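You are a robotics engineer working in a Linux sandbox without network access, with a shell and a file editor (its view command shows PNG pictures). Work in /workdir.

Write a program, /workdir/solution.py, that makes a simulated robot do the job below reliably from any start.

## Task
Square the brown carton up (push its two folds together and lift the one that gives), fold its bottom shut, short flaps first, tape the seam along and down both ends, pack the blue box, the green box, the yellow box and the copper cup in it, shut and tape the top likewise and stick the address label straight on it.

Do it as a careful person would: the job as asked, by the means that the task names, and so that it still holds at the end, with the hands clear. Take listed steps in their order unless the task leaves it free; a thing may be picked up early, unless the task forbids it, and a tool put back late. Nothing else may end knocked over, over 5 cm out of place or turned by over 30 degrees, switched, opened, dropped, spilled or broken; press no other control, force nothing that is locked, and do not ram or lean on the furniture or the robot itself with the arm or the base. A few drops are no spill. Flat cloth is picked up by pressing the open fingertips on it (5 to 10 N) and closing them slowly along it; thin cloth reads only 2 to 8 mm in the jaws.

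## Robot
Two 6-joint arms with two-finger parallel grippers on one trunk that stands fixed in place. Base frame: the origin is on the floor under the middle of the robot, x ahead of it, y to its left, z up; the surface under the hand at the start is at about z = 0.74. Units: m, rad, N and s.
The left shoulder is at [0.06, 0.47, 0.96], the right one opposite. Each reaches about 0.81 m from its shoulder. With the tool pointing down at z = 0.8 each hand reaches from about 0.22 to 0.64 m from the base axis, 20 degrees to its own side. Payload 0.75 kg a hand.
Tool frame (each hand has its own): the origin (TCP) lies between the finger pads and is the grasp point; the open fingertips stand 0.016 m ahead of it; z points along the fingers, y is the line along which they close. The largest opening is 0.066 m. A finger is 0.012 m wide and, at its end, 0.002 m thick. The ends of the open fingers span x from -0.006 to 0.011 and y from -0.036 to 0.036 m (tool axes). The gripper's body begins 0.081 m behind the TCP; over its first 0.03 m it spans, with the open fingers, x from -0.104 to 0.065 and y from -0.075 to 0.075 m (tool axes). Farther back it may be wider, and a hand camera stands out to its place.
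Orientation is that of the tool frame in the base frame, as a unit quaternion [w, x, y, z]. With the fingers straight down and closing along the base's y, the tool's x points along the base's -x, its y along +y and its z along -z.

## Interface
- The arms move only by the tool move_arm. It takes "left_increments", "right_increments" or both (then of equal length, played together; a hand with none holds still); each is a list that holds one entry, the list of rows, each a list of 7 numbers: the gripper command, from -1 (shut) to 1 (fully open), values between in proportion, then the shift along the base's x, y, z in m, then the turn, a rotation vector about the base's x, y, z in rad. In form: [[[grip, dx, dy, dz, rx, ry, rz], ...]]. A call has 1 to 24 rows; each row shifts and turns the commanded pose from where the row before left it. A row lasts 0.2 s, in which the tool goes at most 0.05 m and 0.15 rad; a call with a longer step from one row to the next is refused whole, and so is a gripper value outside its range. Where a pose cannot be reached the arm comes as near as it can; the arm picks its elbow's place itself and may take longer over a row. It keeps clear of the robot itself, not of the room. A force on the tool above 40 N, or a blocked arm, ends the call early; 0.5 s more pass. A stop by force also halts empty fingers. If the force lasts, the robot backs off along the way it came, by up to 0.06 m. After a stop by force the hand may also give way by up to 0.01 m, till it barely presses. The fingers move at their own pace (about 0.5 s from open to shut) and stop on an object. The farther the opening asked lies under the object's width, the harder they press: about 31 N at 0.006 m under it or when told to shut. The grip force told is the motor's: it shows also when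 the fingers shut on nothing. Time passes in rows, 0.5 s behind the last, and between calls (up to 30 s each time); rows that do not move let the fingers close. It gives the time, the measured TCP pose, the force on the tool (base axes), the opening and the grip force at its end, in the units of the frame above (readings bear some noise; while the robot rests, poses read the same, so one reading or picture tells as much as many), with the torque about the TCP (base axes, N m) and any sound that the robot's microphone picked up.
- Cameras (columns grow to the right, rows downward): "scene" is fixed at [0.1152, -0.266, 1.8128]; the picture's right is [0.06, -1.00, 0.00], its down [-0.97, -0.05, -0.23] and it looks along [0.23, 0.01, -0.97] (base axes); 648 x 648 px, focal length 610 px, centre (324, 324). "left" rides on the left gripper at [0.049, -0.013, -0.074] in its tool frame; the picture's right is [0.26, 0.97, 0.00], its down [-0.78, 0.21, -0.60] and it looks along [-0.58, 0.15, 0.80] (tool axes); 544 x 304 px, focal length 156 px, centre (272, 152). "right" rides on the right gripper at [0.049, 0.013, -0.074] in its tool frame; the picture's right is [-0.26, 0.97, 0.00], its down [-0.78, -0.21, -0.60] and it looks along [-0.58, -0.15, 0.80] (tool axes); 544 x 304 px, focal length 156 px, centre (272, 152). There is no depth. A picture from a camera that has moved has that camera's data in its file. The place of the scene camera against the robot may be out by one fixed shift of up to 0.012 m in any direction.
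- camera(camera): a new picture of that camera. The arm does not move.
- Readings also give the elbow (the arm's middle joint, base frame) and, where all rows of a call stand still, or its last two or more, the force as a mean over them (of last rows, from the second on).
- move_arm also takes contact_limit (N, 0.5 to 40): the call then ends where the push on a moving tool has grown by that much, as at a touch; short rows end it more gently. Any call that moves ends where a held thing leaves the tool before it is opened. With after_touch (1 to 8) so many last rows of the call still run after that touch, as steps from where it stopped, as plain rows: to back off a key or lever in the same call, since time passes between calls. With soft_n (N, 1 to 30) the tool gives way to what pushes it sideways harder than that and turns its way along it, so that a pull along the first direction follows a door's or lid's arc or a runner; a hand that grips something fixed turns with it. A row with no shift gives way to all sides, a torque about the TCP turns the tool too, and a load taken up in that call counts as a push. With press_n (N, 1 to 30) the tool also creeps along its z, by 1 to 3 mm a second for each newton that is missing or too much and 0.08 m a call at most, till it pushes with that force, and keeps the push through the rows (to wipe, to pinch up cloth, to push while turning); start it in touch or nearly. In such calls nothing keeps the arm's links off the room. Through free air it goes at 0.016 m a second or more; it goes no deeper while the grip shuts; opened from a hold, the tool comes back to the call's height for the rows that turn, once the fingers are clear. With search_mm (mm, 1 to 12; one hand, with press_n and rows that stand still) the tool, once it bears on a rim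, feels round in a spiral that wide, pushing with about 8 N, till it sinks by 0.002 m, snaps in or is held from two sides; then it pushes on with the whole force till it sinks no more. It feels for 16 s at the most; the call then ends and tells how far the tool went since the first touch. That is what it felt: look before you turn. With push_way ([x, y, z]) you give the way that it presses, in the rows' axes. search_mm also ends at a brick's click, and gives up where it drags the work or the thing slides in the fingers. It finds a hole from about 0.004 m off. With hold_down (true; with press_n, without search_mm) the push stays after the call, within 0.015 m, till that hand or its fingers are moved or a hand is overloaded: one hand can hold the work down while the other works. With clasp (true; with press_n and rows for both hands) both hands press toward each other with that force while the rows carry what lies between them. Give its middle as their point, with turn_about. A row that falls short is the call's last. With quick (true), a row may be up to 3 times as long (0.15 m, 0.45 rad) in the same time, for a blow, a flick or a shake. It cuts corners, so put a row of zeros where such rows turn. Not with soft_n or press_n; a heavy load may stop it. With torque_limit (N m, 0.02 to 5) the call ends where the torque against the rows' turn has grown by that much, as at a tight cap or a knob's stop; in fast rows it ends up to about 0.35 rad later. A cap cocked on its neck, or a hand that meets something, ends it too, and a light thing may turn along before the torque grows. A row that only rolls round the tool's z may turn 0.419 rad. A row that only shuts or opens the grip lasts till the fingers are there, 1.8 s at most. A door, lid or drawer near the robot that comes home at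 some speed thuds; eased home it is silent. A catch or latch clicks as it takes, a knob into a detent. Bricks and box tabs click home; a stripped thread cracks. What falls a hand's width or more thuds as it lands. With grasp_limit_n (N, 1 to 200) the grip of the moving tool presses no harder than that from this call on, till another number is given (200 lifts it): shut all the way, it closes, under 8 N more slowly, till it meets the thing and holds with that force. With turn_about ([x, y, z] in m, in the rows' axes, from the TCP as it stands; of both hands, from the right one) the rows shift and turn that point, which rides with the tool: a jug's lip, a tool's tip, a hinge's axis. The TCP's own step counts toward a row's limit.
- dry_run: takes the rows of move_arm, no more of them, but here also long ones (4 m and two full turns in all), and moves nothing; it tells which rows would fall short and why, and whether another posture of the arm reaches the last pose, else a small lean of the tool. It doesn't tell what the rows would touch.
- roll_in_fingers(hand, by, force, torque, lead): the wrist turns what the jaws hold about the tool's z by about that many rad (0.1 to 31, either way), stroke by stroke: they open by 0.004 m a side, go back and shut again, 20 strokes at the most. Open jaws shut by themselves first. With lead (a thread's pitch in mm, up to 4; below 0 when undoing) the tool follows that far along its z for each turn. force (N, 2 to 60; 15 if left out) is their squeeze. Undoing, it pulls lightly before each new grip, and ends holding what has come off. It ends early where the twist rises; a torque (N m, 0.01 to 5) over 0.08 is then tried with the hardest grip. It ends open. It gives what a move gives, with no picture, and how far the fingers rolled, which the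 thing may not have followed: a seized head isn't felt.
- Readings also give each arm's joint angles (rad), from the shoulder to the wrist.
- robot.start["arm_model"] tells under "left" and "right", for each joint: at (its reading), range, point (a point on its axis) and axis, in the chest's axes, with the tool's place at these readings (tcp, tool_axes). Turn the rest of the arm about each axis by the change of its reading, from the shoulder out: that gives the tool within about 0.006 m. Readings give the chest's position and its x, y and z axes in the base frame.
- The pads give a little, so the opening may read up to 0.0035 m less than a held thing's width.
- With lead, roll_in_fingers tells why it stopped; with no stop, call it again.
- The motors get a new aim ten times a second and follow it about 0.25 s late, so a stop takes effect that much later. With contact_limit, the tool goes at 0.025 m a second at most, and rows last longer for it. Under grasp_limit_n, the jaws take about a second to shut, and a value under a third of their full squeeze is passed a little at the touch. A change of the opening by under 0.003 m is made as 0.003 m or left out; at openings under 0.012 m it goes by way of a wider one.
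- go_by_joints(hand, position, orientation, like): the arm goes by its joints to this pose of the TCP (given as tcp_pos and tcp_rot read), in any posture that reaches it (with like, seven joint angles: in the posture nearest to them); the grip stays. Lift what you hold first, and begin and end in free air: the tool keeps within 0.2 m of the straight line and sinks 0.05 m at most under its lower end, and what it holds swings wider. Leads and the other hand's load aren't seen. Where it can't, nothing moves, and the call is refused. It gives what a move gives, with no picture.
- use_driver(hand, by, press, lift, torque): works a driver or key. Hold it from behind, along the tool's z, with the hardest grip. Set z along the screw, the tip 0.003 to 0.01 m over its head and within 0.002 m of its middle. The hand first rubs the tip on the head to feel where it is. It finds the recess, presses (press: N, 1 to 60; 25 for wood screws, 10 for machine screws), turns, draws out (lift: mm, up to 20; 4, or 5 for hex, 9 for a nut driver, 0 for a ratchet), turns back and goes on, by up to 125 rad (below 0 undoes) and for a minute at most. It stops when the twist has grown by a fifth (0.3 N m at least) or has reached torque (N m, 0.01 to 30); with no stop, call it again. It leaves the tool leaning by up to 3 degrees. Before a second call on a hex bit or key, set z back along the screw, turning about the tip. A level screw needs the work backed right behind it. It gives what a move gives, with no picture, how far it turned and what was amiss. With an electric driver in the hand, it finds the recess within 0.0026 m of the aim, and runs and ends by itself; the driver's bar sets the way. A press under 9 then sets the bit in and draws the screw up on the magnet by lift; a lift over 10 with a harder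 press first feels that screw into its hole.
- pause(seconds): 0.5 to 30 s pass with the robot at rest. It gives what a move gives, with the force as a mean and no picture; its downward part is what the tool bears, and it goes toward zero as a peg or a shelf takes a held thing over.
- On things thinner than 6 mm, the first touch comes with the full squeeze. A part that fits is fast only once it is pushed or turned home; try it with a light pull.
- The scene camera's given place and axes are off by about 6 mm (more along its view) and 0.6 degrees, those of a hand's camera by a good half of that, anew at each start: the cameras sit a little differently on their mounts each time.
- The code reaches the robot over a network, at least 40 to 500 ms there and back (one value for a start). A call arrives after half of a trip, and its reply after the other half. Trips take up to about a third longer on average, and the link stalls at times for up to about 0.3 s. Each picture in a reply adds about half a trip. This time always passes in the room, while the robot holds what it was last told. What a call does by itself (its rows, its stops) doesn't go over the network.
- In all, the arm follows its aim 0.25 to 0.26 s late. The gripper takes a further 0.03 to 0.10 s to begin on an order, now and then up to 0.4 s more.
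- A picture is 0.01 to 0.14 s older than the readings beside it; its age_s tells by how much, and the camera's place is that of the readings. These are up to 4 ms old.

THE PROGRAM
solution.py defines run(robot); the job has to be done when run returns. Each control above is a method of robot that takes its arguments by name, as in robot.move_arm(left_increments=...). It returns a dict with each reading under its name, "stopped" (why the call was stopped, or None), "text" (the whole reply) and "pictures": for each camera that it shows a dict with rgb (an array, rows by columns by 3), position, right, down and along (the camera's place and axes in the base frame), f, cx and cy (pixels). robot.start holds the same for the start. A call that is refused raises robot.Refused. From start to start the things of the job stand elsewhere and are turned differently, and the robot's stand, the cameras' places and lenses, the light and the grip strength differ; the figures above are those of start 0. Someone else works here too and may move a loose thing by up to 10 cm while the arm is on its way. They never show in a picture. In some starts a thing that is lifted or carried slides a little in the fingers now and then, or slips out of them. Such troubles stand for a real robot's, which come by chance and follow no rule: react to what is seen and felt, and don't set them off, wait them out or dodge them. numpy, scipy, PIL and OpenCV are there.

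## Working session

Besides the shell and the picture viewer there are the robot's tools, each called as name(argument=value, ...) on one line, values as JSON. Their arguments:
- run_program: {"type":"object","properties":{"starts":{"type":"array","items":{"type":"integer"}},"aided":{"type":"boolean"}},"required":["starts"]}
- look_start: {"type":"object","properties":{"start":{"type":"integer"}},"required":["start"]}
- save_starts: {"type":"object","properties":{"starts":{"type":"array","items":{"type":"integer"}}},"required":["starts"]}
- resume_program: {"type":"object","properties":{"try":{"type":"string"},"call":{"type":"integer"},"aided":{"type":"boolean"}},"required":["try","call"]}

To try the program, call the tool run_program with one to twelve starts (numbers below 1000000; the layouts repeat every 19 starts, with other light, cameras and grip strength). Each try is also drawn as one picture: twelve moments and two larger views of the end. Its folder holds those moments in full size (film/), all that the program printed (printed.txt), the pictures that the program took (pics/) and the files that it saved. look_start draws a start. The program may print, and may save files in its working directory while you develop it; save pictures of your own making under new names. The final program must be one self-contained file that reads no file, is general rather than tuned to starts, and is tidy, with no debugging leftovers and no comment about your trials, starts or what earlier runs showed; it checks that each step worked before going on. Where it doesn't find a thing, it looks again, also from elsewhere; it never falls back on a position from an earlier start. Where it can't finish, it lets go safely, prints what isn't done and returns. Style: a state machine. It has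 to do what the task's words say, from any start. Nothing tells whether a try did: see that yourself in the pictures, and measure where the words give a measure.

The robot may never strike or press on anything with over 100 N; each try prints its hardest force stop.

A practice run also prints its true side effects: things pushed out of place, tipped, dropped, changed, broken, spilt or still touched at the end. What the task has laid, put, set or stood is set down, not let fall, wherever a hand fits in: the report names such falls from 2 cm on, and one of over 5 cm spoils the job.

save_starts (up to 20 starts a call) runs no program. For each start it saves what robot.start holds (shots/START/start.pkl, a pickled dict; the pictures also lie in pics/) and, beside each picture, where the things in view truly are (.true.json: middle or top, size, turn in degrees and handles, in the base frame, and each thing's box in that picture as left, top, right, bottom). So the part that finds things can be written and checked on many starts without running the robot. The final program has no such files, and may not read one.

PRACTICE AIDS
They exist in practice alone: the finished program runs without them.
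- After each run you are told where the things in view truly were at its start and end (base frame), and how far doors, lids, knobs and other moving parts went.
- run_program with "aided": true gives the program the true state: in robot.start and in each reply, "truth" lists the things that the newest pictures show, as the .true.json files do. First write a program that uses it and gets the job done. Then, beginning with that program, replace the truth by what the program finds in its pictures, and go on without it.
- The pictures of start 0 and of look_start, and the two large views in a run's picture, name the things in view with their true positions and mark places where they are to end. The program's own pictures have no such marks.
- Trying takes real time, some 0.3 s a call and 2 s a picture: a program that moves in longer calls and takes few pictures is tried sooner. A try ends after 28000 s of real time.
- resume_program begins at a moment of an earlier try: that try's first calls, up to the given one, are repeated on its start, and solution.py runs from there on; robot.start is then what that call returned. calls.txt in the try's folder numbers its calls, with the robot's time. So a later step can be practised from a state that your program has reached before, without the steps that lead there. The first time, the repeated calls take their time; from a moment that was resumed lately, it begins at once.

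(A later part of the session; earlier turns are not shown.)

```bash
cd /workdir; cat src/00_head.py src/10_geometry.py src/20_arm.py src/30_body.py
```

```text
"""Sets up a flat carton, tapes its bottom, packs it, tapes its top and labels it."""
import contextlib
import copy
import itertools
import math
import re
from collections import Counter, namedtuple

import cv2
import numpy as np
from scipy.ndimage import uniform_filter
from scipy.spatial import ConvexHull
from scipy.spatial.transform import Rotation
# ---------------------------------------------------------------- geometry

X, Y, Z = np.eye(3)
TABLE = 0.74
rad, deg = np.radians, np.degrees


def vec(*values):
    return np.array(values, float)


def unit(v):
    return v / np.linalg.norm(v, axis=-1, keepdims=True)


def flat(v):
    return v * vec(1, 1, 0)


def heading(angle):
    return vec(math.cos(angle), math.sin(angle), 0)


def bearing(v):
    return math.atan2(v[1], v[0])


def wrap(angle, period=2 * math.pi):
    return (angle + period / 2) % period - period / 2


def turn(rotvec):
    return Rotation.from_rotvec(rotvec).as_matrix()


def turn_of(R):
    return Rotation.from_matrix(R).as_rotvec()


def pose(p=(0, 0, 0), R=np.eye(3)):
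    T = np.eye(4)
    T[:3, :3], T[:3, 3] = R, p
    return T


def planar(x, y, yaw, z=TABLE):
    return pose((x, y, z), turn(Z * yaw))


def moved(T, shift):
    return pose(T[:3, 3] + shift, T[:3, :3])


def swung(T, point, rotvec):
    """The pose T turned about a point."""
    R = turn(rotvec)
    return pose(point + R @ (T[:3, 3] - point), R @ T[:3, :3])


def apply(T, points):
    return np.asarray(points) @ T[:3, :3].T + T[:3, 3]


def axes(z, x=None, y=None):
    """Orientation with this z axis and its x (or y) axis as near as can be to the given one."""
    z = unit(z)
    x = unit(np.cross(y, z) if x is None else x - z * (x @ z))
    return np.column_stack([x, np.cross(z, x), z])


def leaning(direction, tilt):
    """Tool that points down and, by tilt, along a level direction, its fingers closing level."""
    s, c = math.sin(tilt), math.cos(tilt)
    return axes(direction * s - Z * c, x=-direction * c - Z * s)


def tips_at(point, R):
    """Tool pose that has the middle between its fingertips at the point."""
    return pose(point - R @ FINGERTIP, R)


def between(A, B, count):
    """count poses in even steps from A (left out) to B."""
    part = np.arange(1, count + 1)[:, None] / count
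    out = np.tile(np.eye(4), (count, 1, 1))
    out[:, :3, :3] = turn(part * turn_of(B[:3, :3] @ A[:3, :3].T)) @ A[:3, :3]
    out[:, :3, 3] = A[:3, 3] + part * (B[:3, 3] - A[:3, 3])
    return out


def steps(A, B, pace, spin):
    """How many steps of at most pace (m) and spin (rad) lead from A to B."""
    shift = np.linalg.norm(B[:3, 3] - A[:3, 3])
    angle = math.acos(np.clip((np.sum(A[:3, :3] * B[:3, :3]) - 1) / 2, -1, 1))
    return max(1, math.ceil(max(shift / pace, angle / spin) - 1e-6))


def densify(path, pace=0.025, spin=0.15):
    return np.concatenate([[path[0]]] + [between(A, B, steps(A, B, pace, spin)) for A, B in zip(path, path[1:])])


class Solids:
    """Boxes, each a (pose, half sizes), that distances are measured to."""

    def __init__(self, boxes):
        self.boxes = list(boxes)

    def __add__(self, boxes):
        return Solids(self.boxes + list(boxes))

    def distance(self, points):
        nearest = np.full(points.shape[:-1], 1.0)
        for T, half in self.boxes:
            out = np.abs((points - T[:3, 3]) @ T[:3, :3]) - half
            gap = np.sqrt((np.maximum(out, 0) ** 2).sum(-1)) + np.minimum(out.max(-1), 0)
            nearest = np.minimum(nearest, gap)
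        return nearest

    def gap(self, boxes):
        """Least distance to other boxes, judged by points all through them."""
        points = [apply(T, list(itertools.product(*(np.linspace(-h, h, 2 + int(h / 0.012)) for h in half)))) for T, half in boxes]
        return self.distance(np.concatenate(points)).min()


def placed(T, boxes):
    return [(T @ B, half) for B, half in boxes]
# ---------------------------------------------------------------- arms

SIDES = ("left", "right")
FINGERTIP = vec(0.003, 0, 0.016)
FULL_OPENING = 0.066
JOINT_LOW = vec(-3.054, -1.815, 0.035, -3.054, -1.8326, -3.054)
JOINT_HIGH = vec(3.054, 1.2217, 3.1067, 3.054, 2.199, 3.054)
ELBOW, FOREARM, HAND_LENGTH = vec(0.0596, 0, 0.3), 0.3, 0.2
UPPER_ARM, ELBOW_SET = math.hypot(ELBOW[0], ELBOW[2]), math.atan2(ELBOW[0], ELBOW[2])

# The hand as balls (x, y, z, radius) in the tool frame; a finger's y counts from its pad.
FINGER_BALLS = np.array([
    (0, .002, .013, .003), (.007, .002, .013, .003), (-.002, .005, 0, .005), (.009, .005, 0, .005),
    (-.008, .011, -.02, .008), (.012, .011, -.02, .008), (-.014, .017, -.045, .011), (.017, .017, -.045, .011),
    (-.009, .017, -.065, .011), (.009, .017, -.065, .011)])
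BODY_BALLS = np.array(
    [(x, y, -.086, .013) for x in (-.009, .009) for y in (-.064, -.042, -.02, 0, .02, .042, .064)]
    + [(.025, y, -.097, .006) for y in (-.07, -.035, .035, .07)]
    + [(-.1, y, -.111, .014) for y in (-.01, .01)] + [(-.079, y, -.122, .015) for y in (-.01, .01)]
    + [(-.012, 0, -.115, .026), (-.05, 0, -.124, .014), (0, 0, -.15, .033), (0, 0, -.19, .035)])
FINGER_COUNT = 2 * len(FINGER_BALLS)
NO_LOAD = np.zeros((0, 4))
CHANCE = np.random.default_rng(1)
Choice = namedtuple("Choice", "score index poses joints")


def best_of(choices):
    return max(filter(None, choices), key=lambda choice: choice.score, default=None)


def least_score(choices):
    return min(choice.score if choice else -np.inf for choice in choices)


def about(axis, angles):
    """Rotations about the y (1) or z (2) axis."""
    R = np.zeros(np.shape(angles) + (3, 3))
    i, j = (axis + 1) % 3, (axis + 2) % 3
    R[..., axis, axis] = 1
    R[..., i, i] = R[..., j, j] = np.cos(angles)
    R[..., j, i] = np.sin(angles)
    R[..., i, j] = -np.sin(angles)
    return R


class Arm:
    """Kinematics, shape and command state of one arm. Poses are true ones, unless they are called read or told."""

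    def __init__(self, side):
        self.side = side
        self.sign = 1 if side == "right" else -1
        self.base = self.read_base = pose((0.06, -0.47 * self.sign, 0.96))
        self.offsets = np.zeros(6)
        self.opening = FULL_OPENING
        self.load, self.held = NO_LOAD, None
        self.read_joints = self.read_pose = self.told = self.aim = None
        self.lead = np.zeros(6)
        self.width = self.force = self.moment = None

    @property
    def shoulder(self):
        return self.base[:3, 3]

    def chain(self, q):
        """Tool pose and elbow for joint angles (..., 6)."""
        q = np.asarray(q)
        upper = self.base[:3, :3] @ about(2, self.sign * q[..., 0]) @ about(1, q[..., 1])
        fore = upper @ about(1, q[..., 2])
        elbow = self.shoulder + upper @ ELBOW
        T = np.zeros(q.shape[:-1] + (4, 4))
        T[..., :3, :3] = fore @ about(2, self.sign * q[..., 3]) @ about(1, q[..., 4]) @ about(2, self.sign * q[..., 5])
        T[..., :3, 3] = elbow + FOREARM * fore[..., 2] + HAND_LENGTH * T[..., :3, 2]
        T[..., 3, 3] = 1
        return T, elbow

    def forward(self, q):
        return self.chain(q)[0]

    def reading(self, read_joints):
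        """The tool pose as the robot reckons it."""
        return self.read_base @ np.linalg.inv(self.base) @ self.forward(read_joints)

    def inverse(self, T, flipped):
        """Joint angles for poses (..., 4, 4) with the wrist bent one way or the other, and the reach to spare."""
        T = np.linalg.inv(self.base) @ T
        wrist = T[..., :3, 3] - HAND_LENGTH * T[..., :3, 2]
        reach = np.linalg.norm(wrist, axis=-1)
        bend = np.arccos(np.clip((reach ** 2 - UPPER_ARM ** 2 - FOREARM ** 2) / (2 * UPPER_ARM * FOREARM), -1, 1))
        swing = np.arctan2(wrist[..., 1], wrist[..., 0])
        pitch = (np.arctan2(np.hypot(wrist[..., 0], wrist[..., 1]), wrist[..., 2]) - ELBOW_SET
                 - np.arctan2(FOREARM * np.sin(bend), UPPER_ARM + FOREARM * np.cos(bend)))
        M = np.swapaxes(about(2, swing) @ about(1, pitch + bend + ELBOW_SET), -1, -2) @ T[..., :3, :3]
        s = -1 if flipped else 1
        q = np.stack([self.sign * swing, pitch, bend + ELBOW_SET,
                      self.sign * np.arctan2(s * M[..., 1, 2], s * M[..., 0, 2]),
                      s * np.arccos(np.clip(M[..., 2, 2], -1, 1)),
                      self.sign * np.arctan2(s * M[..., 2, 1], -s * M[..., 2, 0])], -1)
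        return q, UPPER_ARM + FOREARM - reach

    def follow(self, poses, flipped):
        """Joint paths for pose paths (..., n, 4, 4), and how much room (rad) each keeps to the arm's limits."""
        q, spare = self.inverse(poses, flipped)
        q = np.unwrap(q, axis=-2)
        read = q - self.offsets
        room = np.minimum(np.minimum(read - JOINT_LOW, JOINT_HIGH - read).min(-1), np.abs(read[..., 4]) - 0.15)
        return q, np.minimum(room, np.minimum(spare - 0.012, 0.45 - spare) * 10).min(-1)

    @property
    def joints(self):
        return self.read_joints + self.offsets

    @property
    def flipped(self):
        return self.read_joints[4] < 0

    def true_pose(self, read_joints, read_pose):
        return self.forward(read_joints + self.offsets) @ np.linalg.inv(self.reading(read_joints)) @ read_pose

    @property
    def pose(self):
        return self.true_pose(self.read_joints, self.read_pose)

    @property
    def tip(self):
        return apply(self.pose, FINGERTIP)

    def as_read(self, poses):
        """The poses to tell the robot so that the tool truly gets to these."""
        q, _ = self.inverse(poses, self.flipped)
        return self.reading(q - self.offsets) @ np.linalg.inv(self.forward(q)) @ poses

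    def hand_balls(self, opening=None):
        half = (self.opening if opening is None else opening) / 2
        finger = FINGER_BALLS + vec(0, half, 0, 0)
        camera = [(.052, .013 * self.sign, -.082, .013), (.032, .008 * self.sign, -.085, .006)]
        return np.vstack([finger, finger * vec(1, -1, 1, 1), BODY_BALLS, camera])

    def balls(self, q, opening=None, load=NO_LOAD):
        """Centres (..., n, 3) and radii (n) of the balls that make up hand, load and links; the fingers come first."""
        T, elbow = self.chain(q)
        hand = np.vstack([self.hand_balls(opening), load])
        centres = hand[:, :3] @ np.swapaxes(T[..., :3, :3], -1, -2) + T[..., None, :3, 3]
        wrist = T[..., :3, 3] - HAND_LENGTH * T[..., :3, 2]
        links = [wrist + (elbow - wrist) * part for part in np.linspace(0.1, 1, 7)]
        links += [elbow + (self.shoulder - elbow) * part for part in (0.25, 0.5)]
        radii = np.concatenate([hand[:, 3], np.linspace(0.036, 0.055, 7), [0.06, 0.06]])
        return np.concatenate([centres, np.stack(links, -2)], -2), radii

    def clearance(self, q, solids, opening=None, load=NO_LOAD):
        """Least distance between the arm at joint angles (..., 6) and the solids or the table; fingers may come closer."""
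        centres, radii = self.balls(q, opening, load)
        height = centres[..., 2] - TABLE
        height[..., :FINGER_COUNT] += 0.012
        return (np.minimum(solids.distance(centres), height) - radii).min(-1)

    def boxes(self, q=None, load=None):
        """Boxes round the hand and its links, for the other arm to keep clear of."""
        T, elbow = self.chain(self.joints if q is None else q)
        wrist = T[:3, 3] - HAND_LENGTH * T[:3, 2]
        half = self.opening / 2
        parts = [(pose((.003, 0, -.003)), (.013, half + .012, .019)), (pose((0, 0, -.048)), (.027, half + .027, .027)),
                 (pose((.005, 0, -.086)), (.026, .075, .014)), (pose((.045, .013 * self.sign, -.082)), (.02, .012, .012)),
                 (pose((-.07, 0, -.117)), (.045, .022, .022)), (pose((0, 0, -.16)), (.033, .033, .06))]
        parts += [(pose(ball[:3]), 0.8 * ball[3] * np.ones(3)) for ball in (self.load if load is None else load)]
        links = [(pose((a + b) / 2, axes(b - a, x=Z + 0.01 * X)), (.04, .05, np.linalg.norm(b - a) / 2 + .02))
                 for a, b in ((wrist, elbow), (elbow, self.shoulder))]
        return placed(T, parts) + links

    def rate(self, paths, solids, opening=None, ways=(False, True), load=NO_LOAD):
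        """For pose paths (m, n, 4, 4): scores up to 1 by room in the joints and clearance, and the joint paths."""
        scores, joints = np.full(len(paths), -np.inf), np.zeros(paths.shape[:2] + (6,))
        turned = np.arccos(np.clip(((paths[:, 1:, :3, :3] * paths[:, :-1, :3, :3]).sum((2, 3)) - 1) / 2, -1, 1))
        for flipped in ways:
            q, room = self.follow(paths, flipped)
            smooth = (np.abs(np.diff(q, axis=1)).max(2) - turned).max(1, initial=0) < 0.6
            able = np.flatnonzero((room > 0.08) & smooth)
            gap = self.clearance(q[able], solids, opening, load).min(1)
            score = np.where(gap > 0.004, np.minimum(np.minimum(room[able] / 0.3, gap / 0.018), 1), -np.inf)
            better = score > scores[able]
            scores[able[better]], joints[able[better]] = score[better], q[able[better]]
        return scores, joints

    def choose(self, paths, costs, solids, opening=None, ways=(False, True), load=NO_LOAD):
        """The path with the best score less cost; None if none will do."""
        if not len(paths):
            return None
        paths = np.array(paths)
        scores, joints = self.rate(paths, solids, opening, ways, load)
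        i = np.argmax(scores - costs)
        return Choice((scores - costs)[i], i, paths[i], joints[i]) if np.isfinite((scores - costs)[i]) else None

    def hand_gap(self, poses, solids, opening=None):
        """Least distance between the solids and the hand, its fingers' ends left out, at poses (..., 4, 4)."""
        hand = self.hand_balls(opening)
        hand = hand[hand[:, 2] < -0.03]
        centres = hand[:, :3] @ np.swapaxes(poses[..., :3, :3], -1, -2) + poses[..., None, :3, 3]
        return (solids.distance(centres) - hand[:, 3]).min(-1)

    def route(self, goal, solids):
        """Joint waypoints from here to the goal that keep clear of the solids, or None."""
        start = self.joints
        ends = np.minimum(self.clearance(np.array([start, goal]), solids, load=self.load) - 0.002, 0.025)

        def free(a, b):
            q = np.linspace(a, b, 2 + int(np.abs(b - a).max() / 0.04))
            away = [np.linalg.norm(self.forward(q)[:, :3, 3] - self.forward(end)[:3, 3], axis=1) for end in (start, goal)]
            need = np.minimum(np.minimum(ends[0] + 0.15 * away[0], ends[1] + 0.15 * away[1]), 0.025)
            return (self.clearance(q, solids, load=self.load) >= need).all()

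        def raised(q, height):
            return q - vec(0, height / 0.45, 0, 0, 0, 0)

        options = [[goal]] + [[raised(start, a), raised(goal, b), goal]
                              for a, b in ((.08, .08), (.2, .08), (.08, .2), (.2, .2), (.35, .35))]
        for _ in range(150):
            one, two = (raised(start + (goal - start) * part, CHANCE.uniform(0, 0.3)) + CHANCE.normal(0, 0.25, 6)
                        for part in (CHANCE.uniform(0, 0.4), CHANCE.uniform(0.6, 1)))
            options.append([one, two, goal])
        for option in options:
            option = [np.clip(q, JOINT_LOW + 0.12, JOINT_HIGH - 0.12) for q in option[:-1]] + [goal]
            if start[4] * goal[4] > 0 and any(q[4] * np.sign(goal[4]) < 0.2 for q in option[:-1]):
                continue
            if all(free(a, b) for a, b in zip([start] + option, option)):
                return option
        return None
# ---------------------------------------------------------------- motion

# An arm that pushes harder than this is not corrected any further that way.
HARD_PUSH = 24


class Setback(Exception):
    """A step did not go as planned; the state machine looks again and retries."""


class Body:
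    """Moves the two arms and corrects for their sag by the readings."""

    def __init__(self, robot):
        self.robot = robot
        self.left, self.right = Arm("left"), Arm("right")
        self.arms = (self.left, self.right)
        self.heard = []
        self.note(robot.start)
        self.rebase(*self.arms)

    def note(self, reply):
        for arm in self.arms:
            if arm.side + "_tcp_pos" not in reply:
                continue
            w, x, y, z = reply[arm.side + "_tcp_rot"]
            arm.read_pose = pose(reply[arm.side + "_tcp_pos"], Rotation.from_quat([x, y, z, w]).as_matrix())
            arm.read_joints = np.delete(np.array(reply[arm.side + "_joint angles"], float), 2)
            arm.width = reply[arm.side + "_grip_width"]
            arm.force = np.array(reply[arm.side + "_wrist_force"])
            arm.moment = np.array(reply[arm.side + "_moment"])
        for line in reply.get("text", "").splitlines():
            if line.startswith("heard"):
                self.heard += re.findall(r"\w+", line)[1:]

    def call(self, control, **arguments):
        try:
            reply = getattr(self.robot, control)(**arguments)
        except self.robot.Refused as refusal:
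            raise Setback(f"the robot refused: {refusal}") from refusal
        self.note(reply)
        return reply

    def other(self, arm):
        return self.right if arm is self.left else self.left

    @staticmethod
    def rebase(*arms):
        """Take the measured pose as the one that was asked for."""
        for arm in arms:
            arm.told, arm.aim, arm.lead = arm.read_pose, arm.pose, np.zeros(6)

    @staticmethod
    def row(arm, shift=np.zeros(3), spin=np.zeros(3)):
        return [float(value) for value in (2 * arm.opening / FULL_OPENING - 1, *shift, *spin)]

    def play(self, tracks, **options):
        """Lead the arms through equally many poses each. False if the robot ended it early."""
        rows = {}
        for arm, poses in tracks.items():
            told = arm.as_read(poses)
            told[:, :3, 3] += arm.lead[:3]
            told[:, :3, :3] = turn(arm.lead[3:]) @ told[:, :3, :3]
            before = np.concatenate([[arm.told], told[:-1]])
            rows[arm] = np.hstack([told[:, :3, 3] - before[:, :3, 3],
                                   turn_of(told[:, :3, :3] @ np.swapaxes(before[:, :3, :3], 1, 2))])
            arm.told, arm.aim = told[-1], poses[-1]
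        parts = np.ceil(np.max([np.maximum(np.linalg.norm(r[:, :3], axis=1) / 0.048, np.linalg.norm(r[:, 3:], axis=1) / 0.145)
                                for r in rows.values()], 0) + 1e-9).astype(int)
        rows = {arm: np.repeat(r / parts[:, None], parts, 0) for arm, r in rows.items()}
        for first in range(0, parts.sum(), 24):
            reply = self.call("move_arm", **options, **{
                arm.side + "_increments": [[self.row(arm, r[:3], r[3:]) for r in all_rows[first:first + 24]]]
                for arm, all_rows in rows.items()})
            if reply["stopped"] or "out of reach" in reply["text"]:
                self.rebase(*tracks)
                return False
        return True

    def move(self, goals, pace=0.02, spin=0.1, fix=0, within=0.001, loose=None, **options):
        """Move arms together through their waypoints, then correct them up to fix times, but not along loose."""
        paths = {arm: [arm.aim] + (list(goal) if isinstance(goal, list) else [goal]) for arm, goal in goals.items()}
        legs = range(len(next(iter(paths.values()))) - 1)
        counts = [max(steps(path[i], path[i + 1], pace, spin) for path in paths.values()) for i in legs]
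        tracks = {arm: np.concatenate([between(path[i], path[i + 1], counts[i]) for i in legs])
                  for arm, path in paths.items()}
        if not self.play(tracks, **options):
            return False
        for _ in range(fix):
            off = []
            for arm in goals:
                shift, angle = arm.aim[:3, 3] - arm.pose[:3, 3], turn_of(arm.aim[:3, :3] @ arm.pose[:3, :3].T)
                if loose is not None:
                    shift -= loose * (shift @ loose)
                if np.linalg.norm(arm.force) > HARD_PUSH:
                    shift -= unit(arm.force) * min(shift @ unit(arm.force), 0)
                if np.linalg.norm(shift) > within or np.linalg.norm(angle) > 0.02:
                    arm.lead = arm.lead + np.r_[shift, angle * (np.linalg.norm(angle) > 0.012)]
                    arm.lead[:3] *= min(1, 0.045 / np.linalg.norm(arm.lead[:3]).clip(1e-9))
                    off.append(arm)
            if off and not self.play({arm: arm.aim[None] for arm in off}):
                return False
        return True

    def go(self, goals, **options):
        """A move that has to run to its end."""
        if not self.move(goals, **options):
            raise Setback("a move was stopped")

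    def shift(self, shifts, **options):
        return self.move({arm: moved(arm.aim, shift) for arm, shift in shifts.items()}, **options)

    def grip(self, arm, opening, **options):
        arm.opening = opening
        self.play({arm: np.tile(arm.aim, (3, 1, 1))}, **options)

    def press(self, arm, way, force, goals=(), wait=4, pace=0.003, **options):
        """Push along way with a steady force, for wait rows at rest and then on, across way, through the goals."""
        goals = [moved(goal, way * ((arm.aim - goal)[:3, 3] @ way)) for goal in goals]
        poses = np.concatenate([np.tile(arm.aim, (wait, 1, 1)), densify([arm.aim, *goals], pace, 0.04)[1:]])
        done = self.play({arm: poses}, press_n=force, push_way=[float(value) for value in way], **options)
        self.rebase(arm)
        return done

    def back_off(self, arm):
        """Draw the hand up and out of whatever it has met."""
        self.rebase(arm)
        self.shift({arm: Z * 0.02 - arm.aim[:3, 2] * 0.005}, pace=0.01)
        self.shift({arm: Z * 0.06 - flat(arm.aim[:3, 2]) * 0.02}, fix=1, within=0.005)

    def reach(self, arm, choice, opening, solids):
        """Go through free air to the first pose of a chosen path."""
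        self.grip(arm, opening)
        self.travel(arm, choice.joints[0], solids)
        self.go({arm: choice.poses[0]}, fix=1, within=0.003)

    def travel(self, arm, goal, solids, gently=False):
        """Go through free air to the joint angles goal. Gently, the wrist has to stay bent the same way."""
        route = arm.route(goal, solids + self.other(arm).boxes())
        if route is None:
            raise Setback(f"no free way for the {arm.side} arm")
        for a, b in zip([arm.joints] + route, route):
            if not gently:
                tool = arm.forward(np.linspace(a, b, 9))[:, :3, 3]
                bow = np.linalg.norm(tool - np.linspace(tool[0], tool[-1], 9), axis=1).max()
                went = [self.go_by_joints(arm, q) for q in np.linspace(a, b, 2 + int(math.sqrt(bow / 0.02)))[1:]]
                if went[-1]:
                    continue
                a = arm.joints
            if a[4] * b[4] < 0:
                raise Setback(f"the {arm.side} arm cannot bend its wrist over")
            self.go({arm: list(arm.forward(np.linspace(a, b, 2 + int(np.abs(b - a).max() / 0.07))[1:]))}, pace=0.03)

    def go_by_joints(self, arm, q):
        """False if the robot refuses."""
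        read = q - arm.offsets
        T = arm.reading(read)
        try:
            reply = self.call("go_by_joints", hand=arm.side, position=T[:3, 3].tolist(),
                              orientation=np.roll(Rotation.from_matrix(T[:3, :3]).as_quat(), 1).tolist(),
                              like=np.insert(read, 2, 0).tolist())
        except Setback:
            return False
        arm.told, arm.aim, arm.lead = T, arm.forward(q), np.zeros(6)
        if reply["stopped"]:
            self.rebase(arm)
            raise Setback(f"the {arm.side} arm was stopped on its way")
        return True
```

```bash
cd /workdir; cat src/40_things.py src/45_seeing.py
```

```text
# ---------------------------------------------------------------- things

# A colour: its bounds in hue, saturation and brightness (the table has 1), and the mix of red, green and blue
# that drops at the edge of something that has it.
Tint = namedtuple("Tint", "low high mix")
BROWN = Tint((18, 0.22, 0.12), (42, 1, 2), (1, 0, -1))
ORANGE = Tint((20, 0.55, 0.15), (42, 1, 2), (1, 0, -1))
COPPER = Tint((2, 0.2, 0.2), (27, 1, 2), (1.5, -1, -0.5))
RED = Tint((-20, 0.45, 0.2), (12, 1, 2), (1, -1, 0))
YELLOW = Tint((41, 0.35, 0.25), (62, 1, 2), (0.5, 0.5, -1))
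SHADED_YELLOW = YELLOW._replace(low=(34, 0.38, 0.25))
GREEN = Tint((85, 0.18, 0.15), (165, 1, 2), (-1, 2, -1))
BLUE = Tint((190, 0.3, 0.15), (235, 1, 2), (-1, 0, 1))
WHITE = Tint((-60, 0, 0.68), (300, 0.16, 2), (0.3, 0.3, 0.3))
DARK = Tint((-60, 0, 0), (300, 0.33, 0.5), (-0.3, -0.3, -0.3))

# What a thing looks like is given in parts: a unit shape, the matrix that sizes and places it, and a colour.
Part = namedtuple("Part", "hull M tint")
CUBE = ConvexHull(list(itertools.product((1, -1), repeat=3)))
DRUM, BOWL = (ConvexHull([heading(angle) * (1 if z > 0 else foot) + Z * z for angle in rad(np.arange(0, 360, 15)) for z in (1, -1)])
              for foot in (1, 0.82))


def part(T, half, tint=None, hull=CUBE):
    return Part(hull, T * np.append(half, 1), tint)


def corners(boxes):
    return np.concatenate([apply(T, CUBE.points * half) for T, half in boxes])


ROBOT_PLATE = (pose((-0.12, 0, 0.797)), (0.297, 0.6, 0.036))
ROBOT_POST = (pose((-0.29, 0, 1.2)), (0.09, 0.08, 0.5))
ARM_FEET = [(pose((0.06, y, 0.85)), (0.103, 0.08, 0.05)) for y in (0.47, -0.47)]


class Thing:
    """Something that stands on the table, as a box with x along its length. T is None till it has been seen."""

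    yaws, least_match = range(0, 180, 10), 0.12

    def __init__(self, name, size, tint=None, round_=False):
        self.name, self.half, self.tint, self.round = name, np.array(size) / 2, tint, round_
        self.T, self.missed = None, False

    def at(self, x, y, yaw, floor=TABLE):
        return planar(x, y, yaw, floor + self.half[2])

    def guesses(self, x, y):
        """The poses that a search for it tries at a place."""
        return [self.at(x, y, yaw) for yaw in rad(self.yaws)]

    def boxes(self):
        return [(self.T, self.half)]

    def parts(self):
        return [part(self.T, self.half, self.tint, BOWL if self.round else CUBE)]

    @property
    def top(self):
        """The middle of its upper side, in its own frame."""
        return Z * self.half[2]


def make_items():
    return [Thing("green box", (0.07, 0.052, 0.028), GREEN), Thing("yellow box", (0.06, 0.036, 0.024), YELLOW),
            Thing("blue box", (0.105, 0.042, 0.032), BLUE), Thing("copper cup", (0.052, 0.052, 0.042), COPPER, round_=True)]


LABEL_HALF = vec(0.057, 0.038, 0.0002)


class Feeder(Thing):
    """The label feeder; the label lies on top and stands out over its edge along x."""

    yaws, least_match = range(100, 260, 8), 0.5

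    def __init__(self):
        super().__init__("label feeder", (0.118, 0.12, 0.075), DARK)

    @property
    def label(self):
        return self.T @ pose((0.026, 0, self.half[2]))

    def parts(self):
        return [part(self.T @ pose((-0.004, 0, 0)), (0.054, 0.0595, self.half[2]), DARK), part(self.label, LABEL_HALF, WHITE)]


HANDLE, ROLL, ROLLER = vec(-0.0885, -0.0163, 0), vec(0.037, 0.0085, 0), vec(0.1415, -0.0505, 0)
HANDLE_HALF, ROLL_HALF, ROLLER_HALF = vec(0.0645, 0.01, 0.0145), vec(0.054, 0.054, 0.024), vec(0.012, 0.012, 0.026)


class Gun(Thing):
    """The tape gun; x points from its handle to its nose and z along the roll's axis."""

    yaws, least_match = range(-90, 90, 5), 0.6

    def __init__(self):
        super().__init__("tape gun", (0.307, 0.125, 0.058))
        self.home = self.hold = None

    def boxes(self):
        return placed(self.T, [(pose(HANDLE), HANDLE_HALF), (pose(ROLL), ROLL_HALF + Z * 0.005),
                               (pose((0.12, -0.035, 0)), vec(0.034, 0.028, 0.029))])

    def parts(self):
        return [part(self.T @ pose(HANDLE), HANDLE_HALF, RED), part(self.T @ pose(ROLL), ROLL_HALF, ORANGE, DRUM)]


class Leaflet(Thing):
    """The leaning leaflet, known by its two lowest pictures; its frame is in the middle of its foot."""

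    yaws, least_match = range(-12, 13, 3), 0.25
    SHEET = pose(R=turn(Y * rad(24)))

    def __init__(self):
        super().__init__("leaflet", (0, 0.42, 0))

    def boxes(self):
        return [(self.T @ self.SHEET @ pose((0.05, 0, 0.15)), vec(0.055, 0.215, 0.155))]

    def parts(self):
        return [part(self.T @ self.SHEET @ pose((0, y, 0.051)), (0.001, 0.047, 0.035), BROWN) for y in (0.102, -0.1)]


FINGER_END = ConvexHull([(x, y, z) for z, xs, ys in ((0.016, (-0.0026, 0.0075), (0.0006, 0.0024)),
                                                     (-0.012, (-0.0078, 0.0135), (0.0006, 0.0135))) for x in xs for y in ys])


class Fingers:
    """The ends of a hand's fingers as they stand now."""

    def __init__(self, arm):
        self.ends = [part(arm.pose @ pose(Y * side * arm.width / 2), (1, side, 1), DARK, FINGER_END) for side in (1, -1)]

    def parts(self):
        return self.ends


CARD, FLAP = 0.0034, 0.075
INNER_LENGTH, INNER_WIDTH = 0.22, 0.15
HALF_LENGTH, HALF_WIDTH, HALF_HEIGHT = INNER_LENGTH / 2 + CARD, INNER_WIDTH / 2 + CARD, 0.05
SHORT_HINGE, LONG_HINGE = vec(0.112, 0, 0.0475), vec(0, 0.0765, 0.0515)
BOTTOM, TOP = 1, -1
FLAPS = list(itertools.product((BOTTOM, TOP), (1, -1)))
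FLAT, SQUARE = rad(2), rad(90)
# How the carton rests: its roll about the seam, and the height of its middle over the table.
WAYS = BOTTOM_UP, ON_FRONT, UPRIGHT, ON_BACK = (0, 0.1265), (90, HALF_WIDTH), (180, 0.052), (-90, HALF_WIDTH)


def resting(x, y, yaw, way):
    roll, height = way
    return planar(x, y, yaw, TABLE + height) @ pose(R=turn(X * rad(roll)))


class Carton:
    """Its frame has x along the seam, y from the front wall to the back wall and z towards the bottom.
    The front wall keeps its place in that frame when the angle at the corners changes."""

    name, least_match = "carton", 0.4

    def __init__(self, T=None, angle=SQUARE):
        self.T, self.angle, self.rigid = T, angle, False
        self.short = dict.fromkeys(FLAPS, 0.0)
        self.long = dict.fromkeys(FLAPS, 0.0)

    def guesses(self, x, y):
        if self.angle < rad(20):
            return [resting(x, y, yaw, ON_FRONT) for yaw in rad(range(-160, -20, 4))]
        return [resting(x, y, yaw, way) for way in WAYS for yaw in rad(range(-180, 180, 10))]

    def twins(self):
        """The poses in which it looks just the same."""
        middle = (heading(self.angle) - Y) * INNER_WIDTH / 2
        return [self.T, self.T @ swung(pose(), middle, Z * math.pi)] if self.angle > rad(20) else [self.T]

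    @property
    def least_bend(self):
        """Of the two upper long flaps."""
        return min(self.long[self.upper_end, side] for side in (1, -1))

    @property
    def shut(self):
        return self.least_bend > rad(75)

    @property
    def way(self):
        roll = math.atan2(self.T[2, 1], self.T[2, 2])
        return min(WAYS, key=lambda way: abs(wrap(rad(way[0]) - roll)))

    @property
    def upper_end(self):
        """The end that is up or, if the carton lies, the one that is to come up."""
        return TOP if self.way == UPRIGHT or self.way != BOTTOM_UP and self.rigid else BOTTOM

    @property
    def seam_frame(self):
        """Frame in the middle of the upper opening, with x along the seam, away from the left arm."""
        x, y, z = apply(self.T, (heading(self.angle) - Y) * INNER_WIDTH / 2 + Z * LONG_HINGE * self.upper_end)
        return planar(x, y, wrap(bearing(self.T[:3, 0]) + rad(40), math.pi) - rad(40), z)

    @property
    def top(self):
        if self.shut:
            return Z * self.upper_end * (LONG_HINGE[2] + CARD / 2)
        return apply(self.wall(True, 1), (-0.07 * math.cos(self.angle), CARD / 2, 0))

    def set_flaps(self, flaps, angle):
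        for side in (1, -1):
            flaps[self.upper_end, side] = angle

    def wall(self, long, side):
        """Frame in the middle of a wall, with x along it and y out of the carton."""
        across = heading(self.angle)
        middle = (across - Y) * INNER_WIDTH / 2 + side * (across * INNER_WIDTH if long else X * INNER_LENGTH) / 2
        out = side * (Y if long else np.cross(across, Z))
        return pose(middle + out * CARD / 2, axes(Z, y=out))

    def flap(self, long, end, side):
        """Frame in the middle of a flap's hinge, with x along it and z towards its free edge."""
        angle, hinge = (self.long[end, side], LONG_HINGE) if long else (self.short[end, side], SHORT_HINGE)
        return self.wall(long, side) @ pose(Z * hinge[2] * end, turn(X * (angle if end == BOTTOM else math.pi - angle)))

    def shape(self):
        """Walls and flaps as boxes in the carton's frame."""
        boxes = []
        for long, side in itertools.product((True, False), (1, -1)):
            half = (INNER_LENGTH if long else INNER_WIDTH) / 2
            boxes.append((self.wall(long, side), vec(half, CARD / 2, HALF_HEIGHT)))
            boxes += [(self.flap(long, end, side) @ pose(Z * FLAP / 2), vec(half - 0.002, CARD / 2, FLAP / 2)) for end in (BOTTOM, TOP)]
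        return boxes

    def boxes(self):
        return placed(self.T, self.shape())

    def parts(self):
        return [part(T, half, BROWN) for T, half in self.boxes()]

    def as_if(self, T=None, angle=None):
        other = copy.deepcopy(self)
        other.T, other.angle = self.T if T is None else T, angle or self.angle
        return other
# ---------------------------------------------------------------- seeing

CELL = 0.004
GRID_X, GRID_Y = np.arange(0.1, 0.85, CELL), np.arange(-0.85, 0.55, CELL)
GRID = np.stack(np.meshgrid(GRID_X, GRID_Y, [TABLE], indexing="ij"), -1)[:, :, 0]
Edges = namedtuple("Edges", "index local pixels normals expected")


def rim(piece, eye):
    """The edges that make a part's outline as seen from the eye, in its unit shape."""
    hull = piece.hull
    front = hull.equations @ np.linalg.solve(piece.M, np.append(eye, 1)) > 0
    faces, opposite = np.nonzero(front[:, None] & ~front[hull.neighbors])
    return hull.points[hull.simplices[faces[:, None], (opposite[:, None] + (1, 2)) % 3]]


def entry(piece, eye, points):
    """At what share of the way from the eye to each point a part begins; infinite where the ray misses it."""
    planes = piece.hull.equations @ np.linalg.inv(piece.M)
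    rate = (points - eye) @ planes[:, :3].T + 1e-12
    share = -(planes @ np.append(eye, 1)) / rate
    first, last = np.where(rate < 0, share, 0).max(1), np.where(rate > 0, share, np.inf).min(1)
    return np.where(first < last, first, np.inf)


def sample(image, pixels):
    pixels = pixels.astype(np.float32).clip(-9, 9999)
    return cv2.remap(image, pixels[..., 0], pixels[..., 1], cv2.INTER_LINEAR)


class Camera:
    """Where a camera sits, in the base frame or on an arm's tool, and what white looks like to it."""

    def __init__(self, arm=None):
        self.arm, self.name = arm, arm.side if arm else "scene"
        self.mount = self.given = self.white = None


class View:
    """A picture, with the readings that place it and the boxes of the robot that may hide things in it."""

    def __init__(self, camera, picture, screens):
        self.camera, self.screens = camera, [part(T, half) for T, half in screens]
        self.focus, self.centre = picture["f"], vec(picture["cx"], picture["cy"]) - 0.5
        self.readings = camera.arm and (camera.arm.read_joints, camera.arm.read_pose)
        rgb = picture["rgb"].astype(np.float32)
        if camera.mount is None:
            given = pose(picture["position"], axes(picture["along"], x=picture["right"]))
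            camera.mount = camera.given = np.linalg.inv(camera.arm.read_pose) @ given if camera.arm else given
            seen = self.on_table(rgb)[(GRID_X > 0.25) & (GRID_X < 0.55)].reshape(-1, 3)
            light = seen.min(1)
            camera.white = np.median(seen[light >= np.quantile(light[light > 0], 0.85)], 0)
        self.rgb = cv2.GaussianBlur(rgb / camera.white, (0, 0), 0.6)
        self.hsv = cv2.cvtColor(self.rgb, cv2.COLOR_RGB2HSV)
        self.hsv[..., 0] = (self.hsv[..., 0] + 60) % 360 - 60

    @property
    def T(self):
        return self.camera.arm.true_pose(*self.readings) @ self.camera.mount if self.readings else self.camera.mount

    def project(self, points):
        seen = apply(np.linalg.inv(self.T), points)
        return self.centre + self.focus * seen[..., :2] / seen[..., 2:].clip(1e-4)

    def mask(self, tint):
        tint = SHADED_YELLOW if tint is YELLOW and self.readings else tint
        return ((self.hsv >= tint.low) & (self.hsv <= tint.high)).all(-1).astype(np.float32)

    def on_table(self, image):
        """The picture laid onto the table's grid."""
        return sample(image, self.project(GRID))

    def cover(self, piece, origin, shape):
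        """The cells of a grid on the table that a part hides."""
        eye, points = self.T[:3, 3], apply(piece.M, piece.hull.points)
        shadow = eye + (points - eye) * ((eye[2] - TABLE) / (eye[2] - points[:, 2:]).clip(0.01))
        outline = cv2.convexHull(np.int32(16 * (shadow - origin)[:, 1::-1] / CELL))
        return cv2.fillConvexPoly(np.zeros(shape, np.uint8), outline, 1, shift=4) > 0

    def outline(self, parts, others):
        """Points on the outline of the parts that ought to show: their part, their place on it and the way out."""
        T, eye, found = self.T, self.T[:3, 3], []
        for i, piece in enumerate(parts):
            for a, b in rim(piece, eye):
                rays = unit(apply(piece.M, [a, b]) - eye)
                normal = unit(np.cross(*rays))
                normal *= np.sign(normal @ (eye - apply(piece.M, piece.hull.points.mean(0))))
                count = math.ceil(np.linalg.norm(rays[1] - rays[0]) * self.focus / 4 - 0.25)
                found += [(i, *local, *normal) for local in a + (b - a) * (np.arange(count)[:, None] + 0.5) / max(count, 1)]
        found = np.array(found)
        index, local, normals = found[:, 0].astype(int), found[:, 1:4], found[:, 4:]
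        points = on_parts(parts, index, local)
        beside = points + normals * 2.5 * np.linalg.norm(points - eye, axis=1, keepdims=True) / self.focus
        pixels = self.project(points)
        shows = ((pixels > 3) & (pixels < np.array(self.rgb.shape[1::-1]) - 4)).all(1)
        for piece in parts + others + self.screens:
            alike = np.array([mine.tint == piece.tint for mine in parts])[index]
            shows &= entry(piece, eye, beside) > np.where(alike, 1e9, 0.99)
        return index[shows], local[shows], pixels[shows], unit(normals[shows] @ T[:3, :2])

    def edges(self, parts, others, reach):
        """Where the outline of the parts is in fact, if within reach (px) of where it is expected."""
        index, local, pixels, normals = self.outline(parts, others)
        found, open_ = np.zeros(len(index), bool), np.ones(len(index), bool)
        offsets = np.arange(-reach - 3, reach + 3.1, 0.5)
        for tint in {parts[i].tint for i in index}:
            mine = np.array([piece.tint == tint for piece in parts])[index]
            lines = pixels[mine, None] + normals[mine, None] * offsets[:, None]
            level, inside = sample(self.rgb, lines) @ tint.mix, sample(self.mask(tint), lines) > 0.4
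            shaded = sample(self.mask(DARK) if self.readings and tint not in (DARK, WHITE) else 0 * self.rgb[..., 0], lines) > 0.5
            drop = level[:, 4:-8] - level[:, 8:-4]
            fits = (inside[:, 1:-11] | inside[:, 3:-9]) & ~inside[:, 12:] & ~shaded[:, 12:] & (drop > 0.04)
            rows, best = np.arange(len(drop)), np.where(fits, drop, 0).argmax(1).clip(1, drop.shape[1] - 2)
            before, peak, after = (drop[rows, best + step] for step in (-1, 0, 1))
            shift = offsets[6 + best] + 0.25 * ((after - before) / (2 * peak - before - after).clip(1e-6)).clip(-2, 2)
            pixels[mine] += normals[mine] * shift[:, None]
            found[mine], open_[mine] = fits[rows, best], ~shaded[:, len(offsets) // 2 + 6]
        return Edges(index[found], local[found], pixels[found], normals[found], np.count_nonzero(open_ | found))

    def misses(self, parts, edges):
        return ((self.project(on_parts(parts, edges.index, edges.local)) - edges.pixels) * edges.normals).sum(1)

    def agreement(self, thing, others):
        """The share of the thing's outline that is seen where it should be, and how many points of it ought to show."""
        parts = thing.parts()
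        edges = self.edges(parts, others, 3)
        return np.count_nonzero(np.abs(self.misses(parts, edges)) < 2) / max(edges.expected, 1), edges.expected

    def search(self, thing, poses, area, others):
        """Slide the thing, from each of the poses, over the area's cells; put it where its colours match best."""
        size, best, seen = 161, (0.0, poses[0]), {}
        taken = np.any([self.cover(piece, GRID[0, 0], area.shape) for piece in others] + [np.zeros_like(area)], 0)
        for thing.T in poses:
            parts = thing.parts()
            origin = thing.T[:3, 3] - CELL * (size // 2)
            covers = [self.cover(piece, origin, (size, size)) for piece in parts]
            score = 0
            for tint in {piece.tint for piece in parts}:
                if tint not in seen:
                    seen[tint] = self.on_table(self.mask(tint)) * ~taken
                inside = np.zeros((size, size), bool)
                for piece, cover in zip(parts, covers):
                    inside[cover] = piece.tint == tint
                around = cv2.dilate(np.uint8(inside), np.ones((9, 9))) > inside
                kernel = np.float32(inside / max(inside.sum(), 1) - around / max(around.sum(), 1))
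                score = score + cv2.filter2D(seen[tint], -1, kernel, borderType=cv2.BORDER_CONSTANT)
            cell = np.unravel_index(np.argmax(score * area), area.shape)
            if score[cell] > best[0]:
                best = (score[cell], moved(thing.T, flat(GRID[cell] - thing.T[:3, 3])))
        thing.T = best[1]
        return best[0]


def on_parts(parts, index, local):
    M = np.array([piece.M for piece in parts])[index]
    return np.einsum("nij,nj->ni", M[:, :3, :3], local) + M[:, :3, 3]


# Something that a fit may change: put(values) sets it, now holds its present values, spread tells how large they likely are.
Knob = namedtuple("Knob", "put now spread")


def number_knob(owner, name, spread, expected):
    return Knob(lambda values: setattr(owner, name, expected + values.reshape(np.shape(expected))),
                np.atleast_1d(getattr(owner, name) - expected), np.atleast_1d(spread))


def flap_knob(flaps, key, spread):
    present = flaps[key]
    return Knob(lambda values: flaps.update({key: present + values[0]}), np.zeros(1), vec(spread))


def pose_knob(owner, name, frame, spread, expected=None):
    """Shifts along and turns about the axes of the frame, away from the expected pose (or the present one)."""
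    present = np.linalg.inv(frame) @ getattr(owner, name)
    start = present if expected is None else np.linalg.inv(frame) @ expected
    now = present @ np.linalg.inv(start)
    return Knob(lambda values: setattr(owner, name, frame @ pose(values[:3], turn(values[3:])) @ start),
                np.r_[now[:3, 3], turn_of(now[:3, :3])], np.array(spread))


def table_knob(thing):
    return pose_knob(thing, "T", pose(thing.T[:3, 3]), (0.04, 0.04, 0, 0, 0, 0.2))


def adjust(views, things, knobs, others=(), reaches=(10, 5, 3)):
    """Turn the knobs till the things' outlines lie on the edges seen in the views."""
    spread = np.concatenate([knob.spread for knob in knobs])
    splits = np.cumsum([len(knob.spread) for knob in knobs])[:-1]
    free = np.diag(spread)[spread > 0]
    x = np.concatenate([knob.now for knob in knobs])[spread > 0] / spread[spread > 0]

    def misses(values, sightings):
        for knob, mine in zip(knobs, np.split(values @ free, splits)):
            knob.put(mine)
        parts = {thing: thing.parts() for thing in things}
        return np.concatenate([view.misses(parts[thing], edges) for view, thing, edges in sightings])

    for reach in reaches:
        sightings = [(view, thing, view.edges(thing.parts(), [piece for other in (*things, *others) if other is not thing
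                                                              for piece in other.parts()], reach))
                     for view in views for thing in things]
        now = misses(x, sightings)
        slope = np.column_stack([(misses(x + step, sightings) - now) / 1e-3 for step in 1e-3 * np.eye(len(x))])
        change = np.zeros(len(x))
        for width in reach * vec(1, 0.7, 0.5, 0.35, 0.25, 0.25, 0.25):
            weighted = slope.T / (1 + ((now + slope @ change) / width) ** 2) / (reach / 2) ** 2
            change = -np.linalg.solve(weighted @ slope + np.eye(len(x)), weighted @ now + x)
        x += change
        misses(x, sightings)
```

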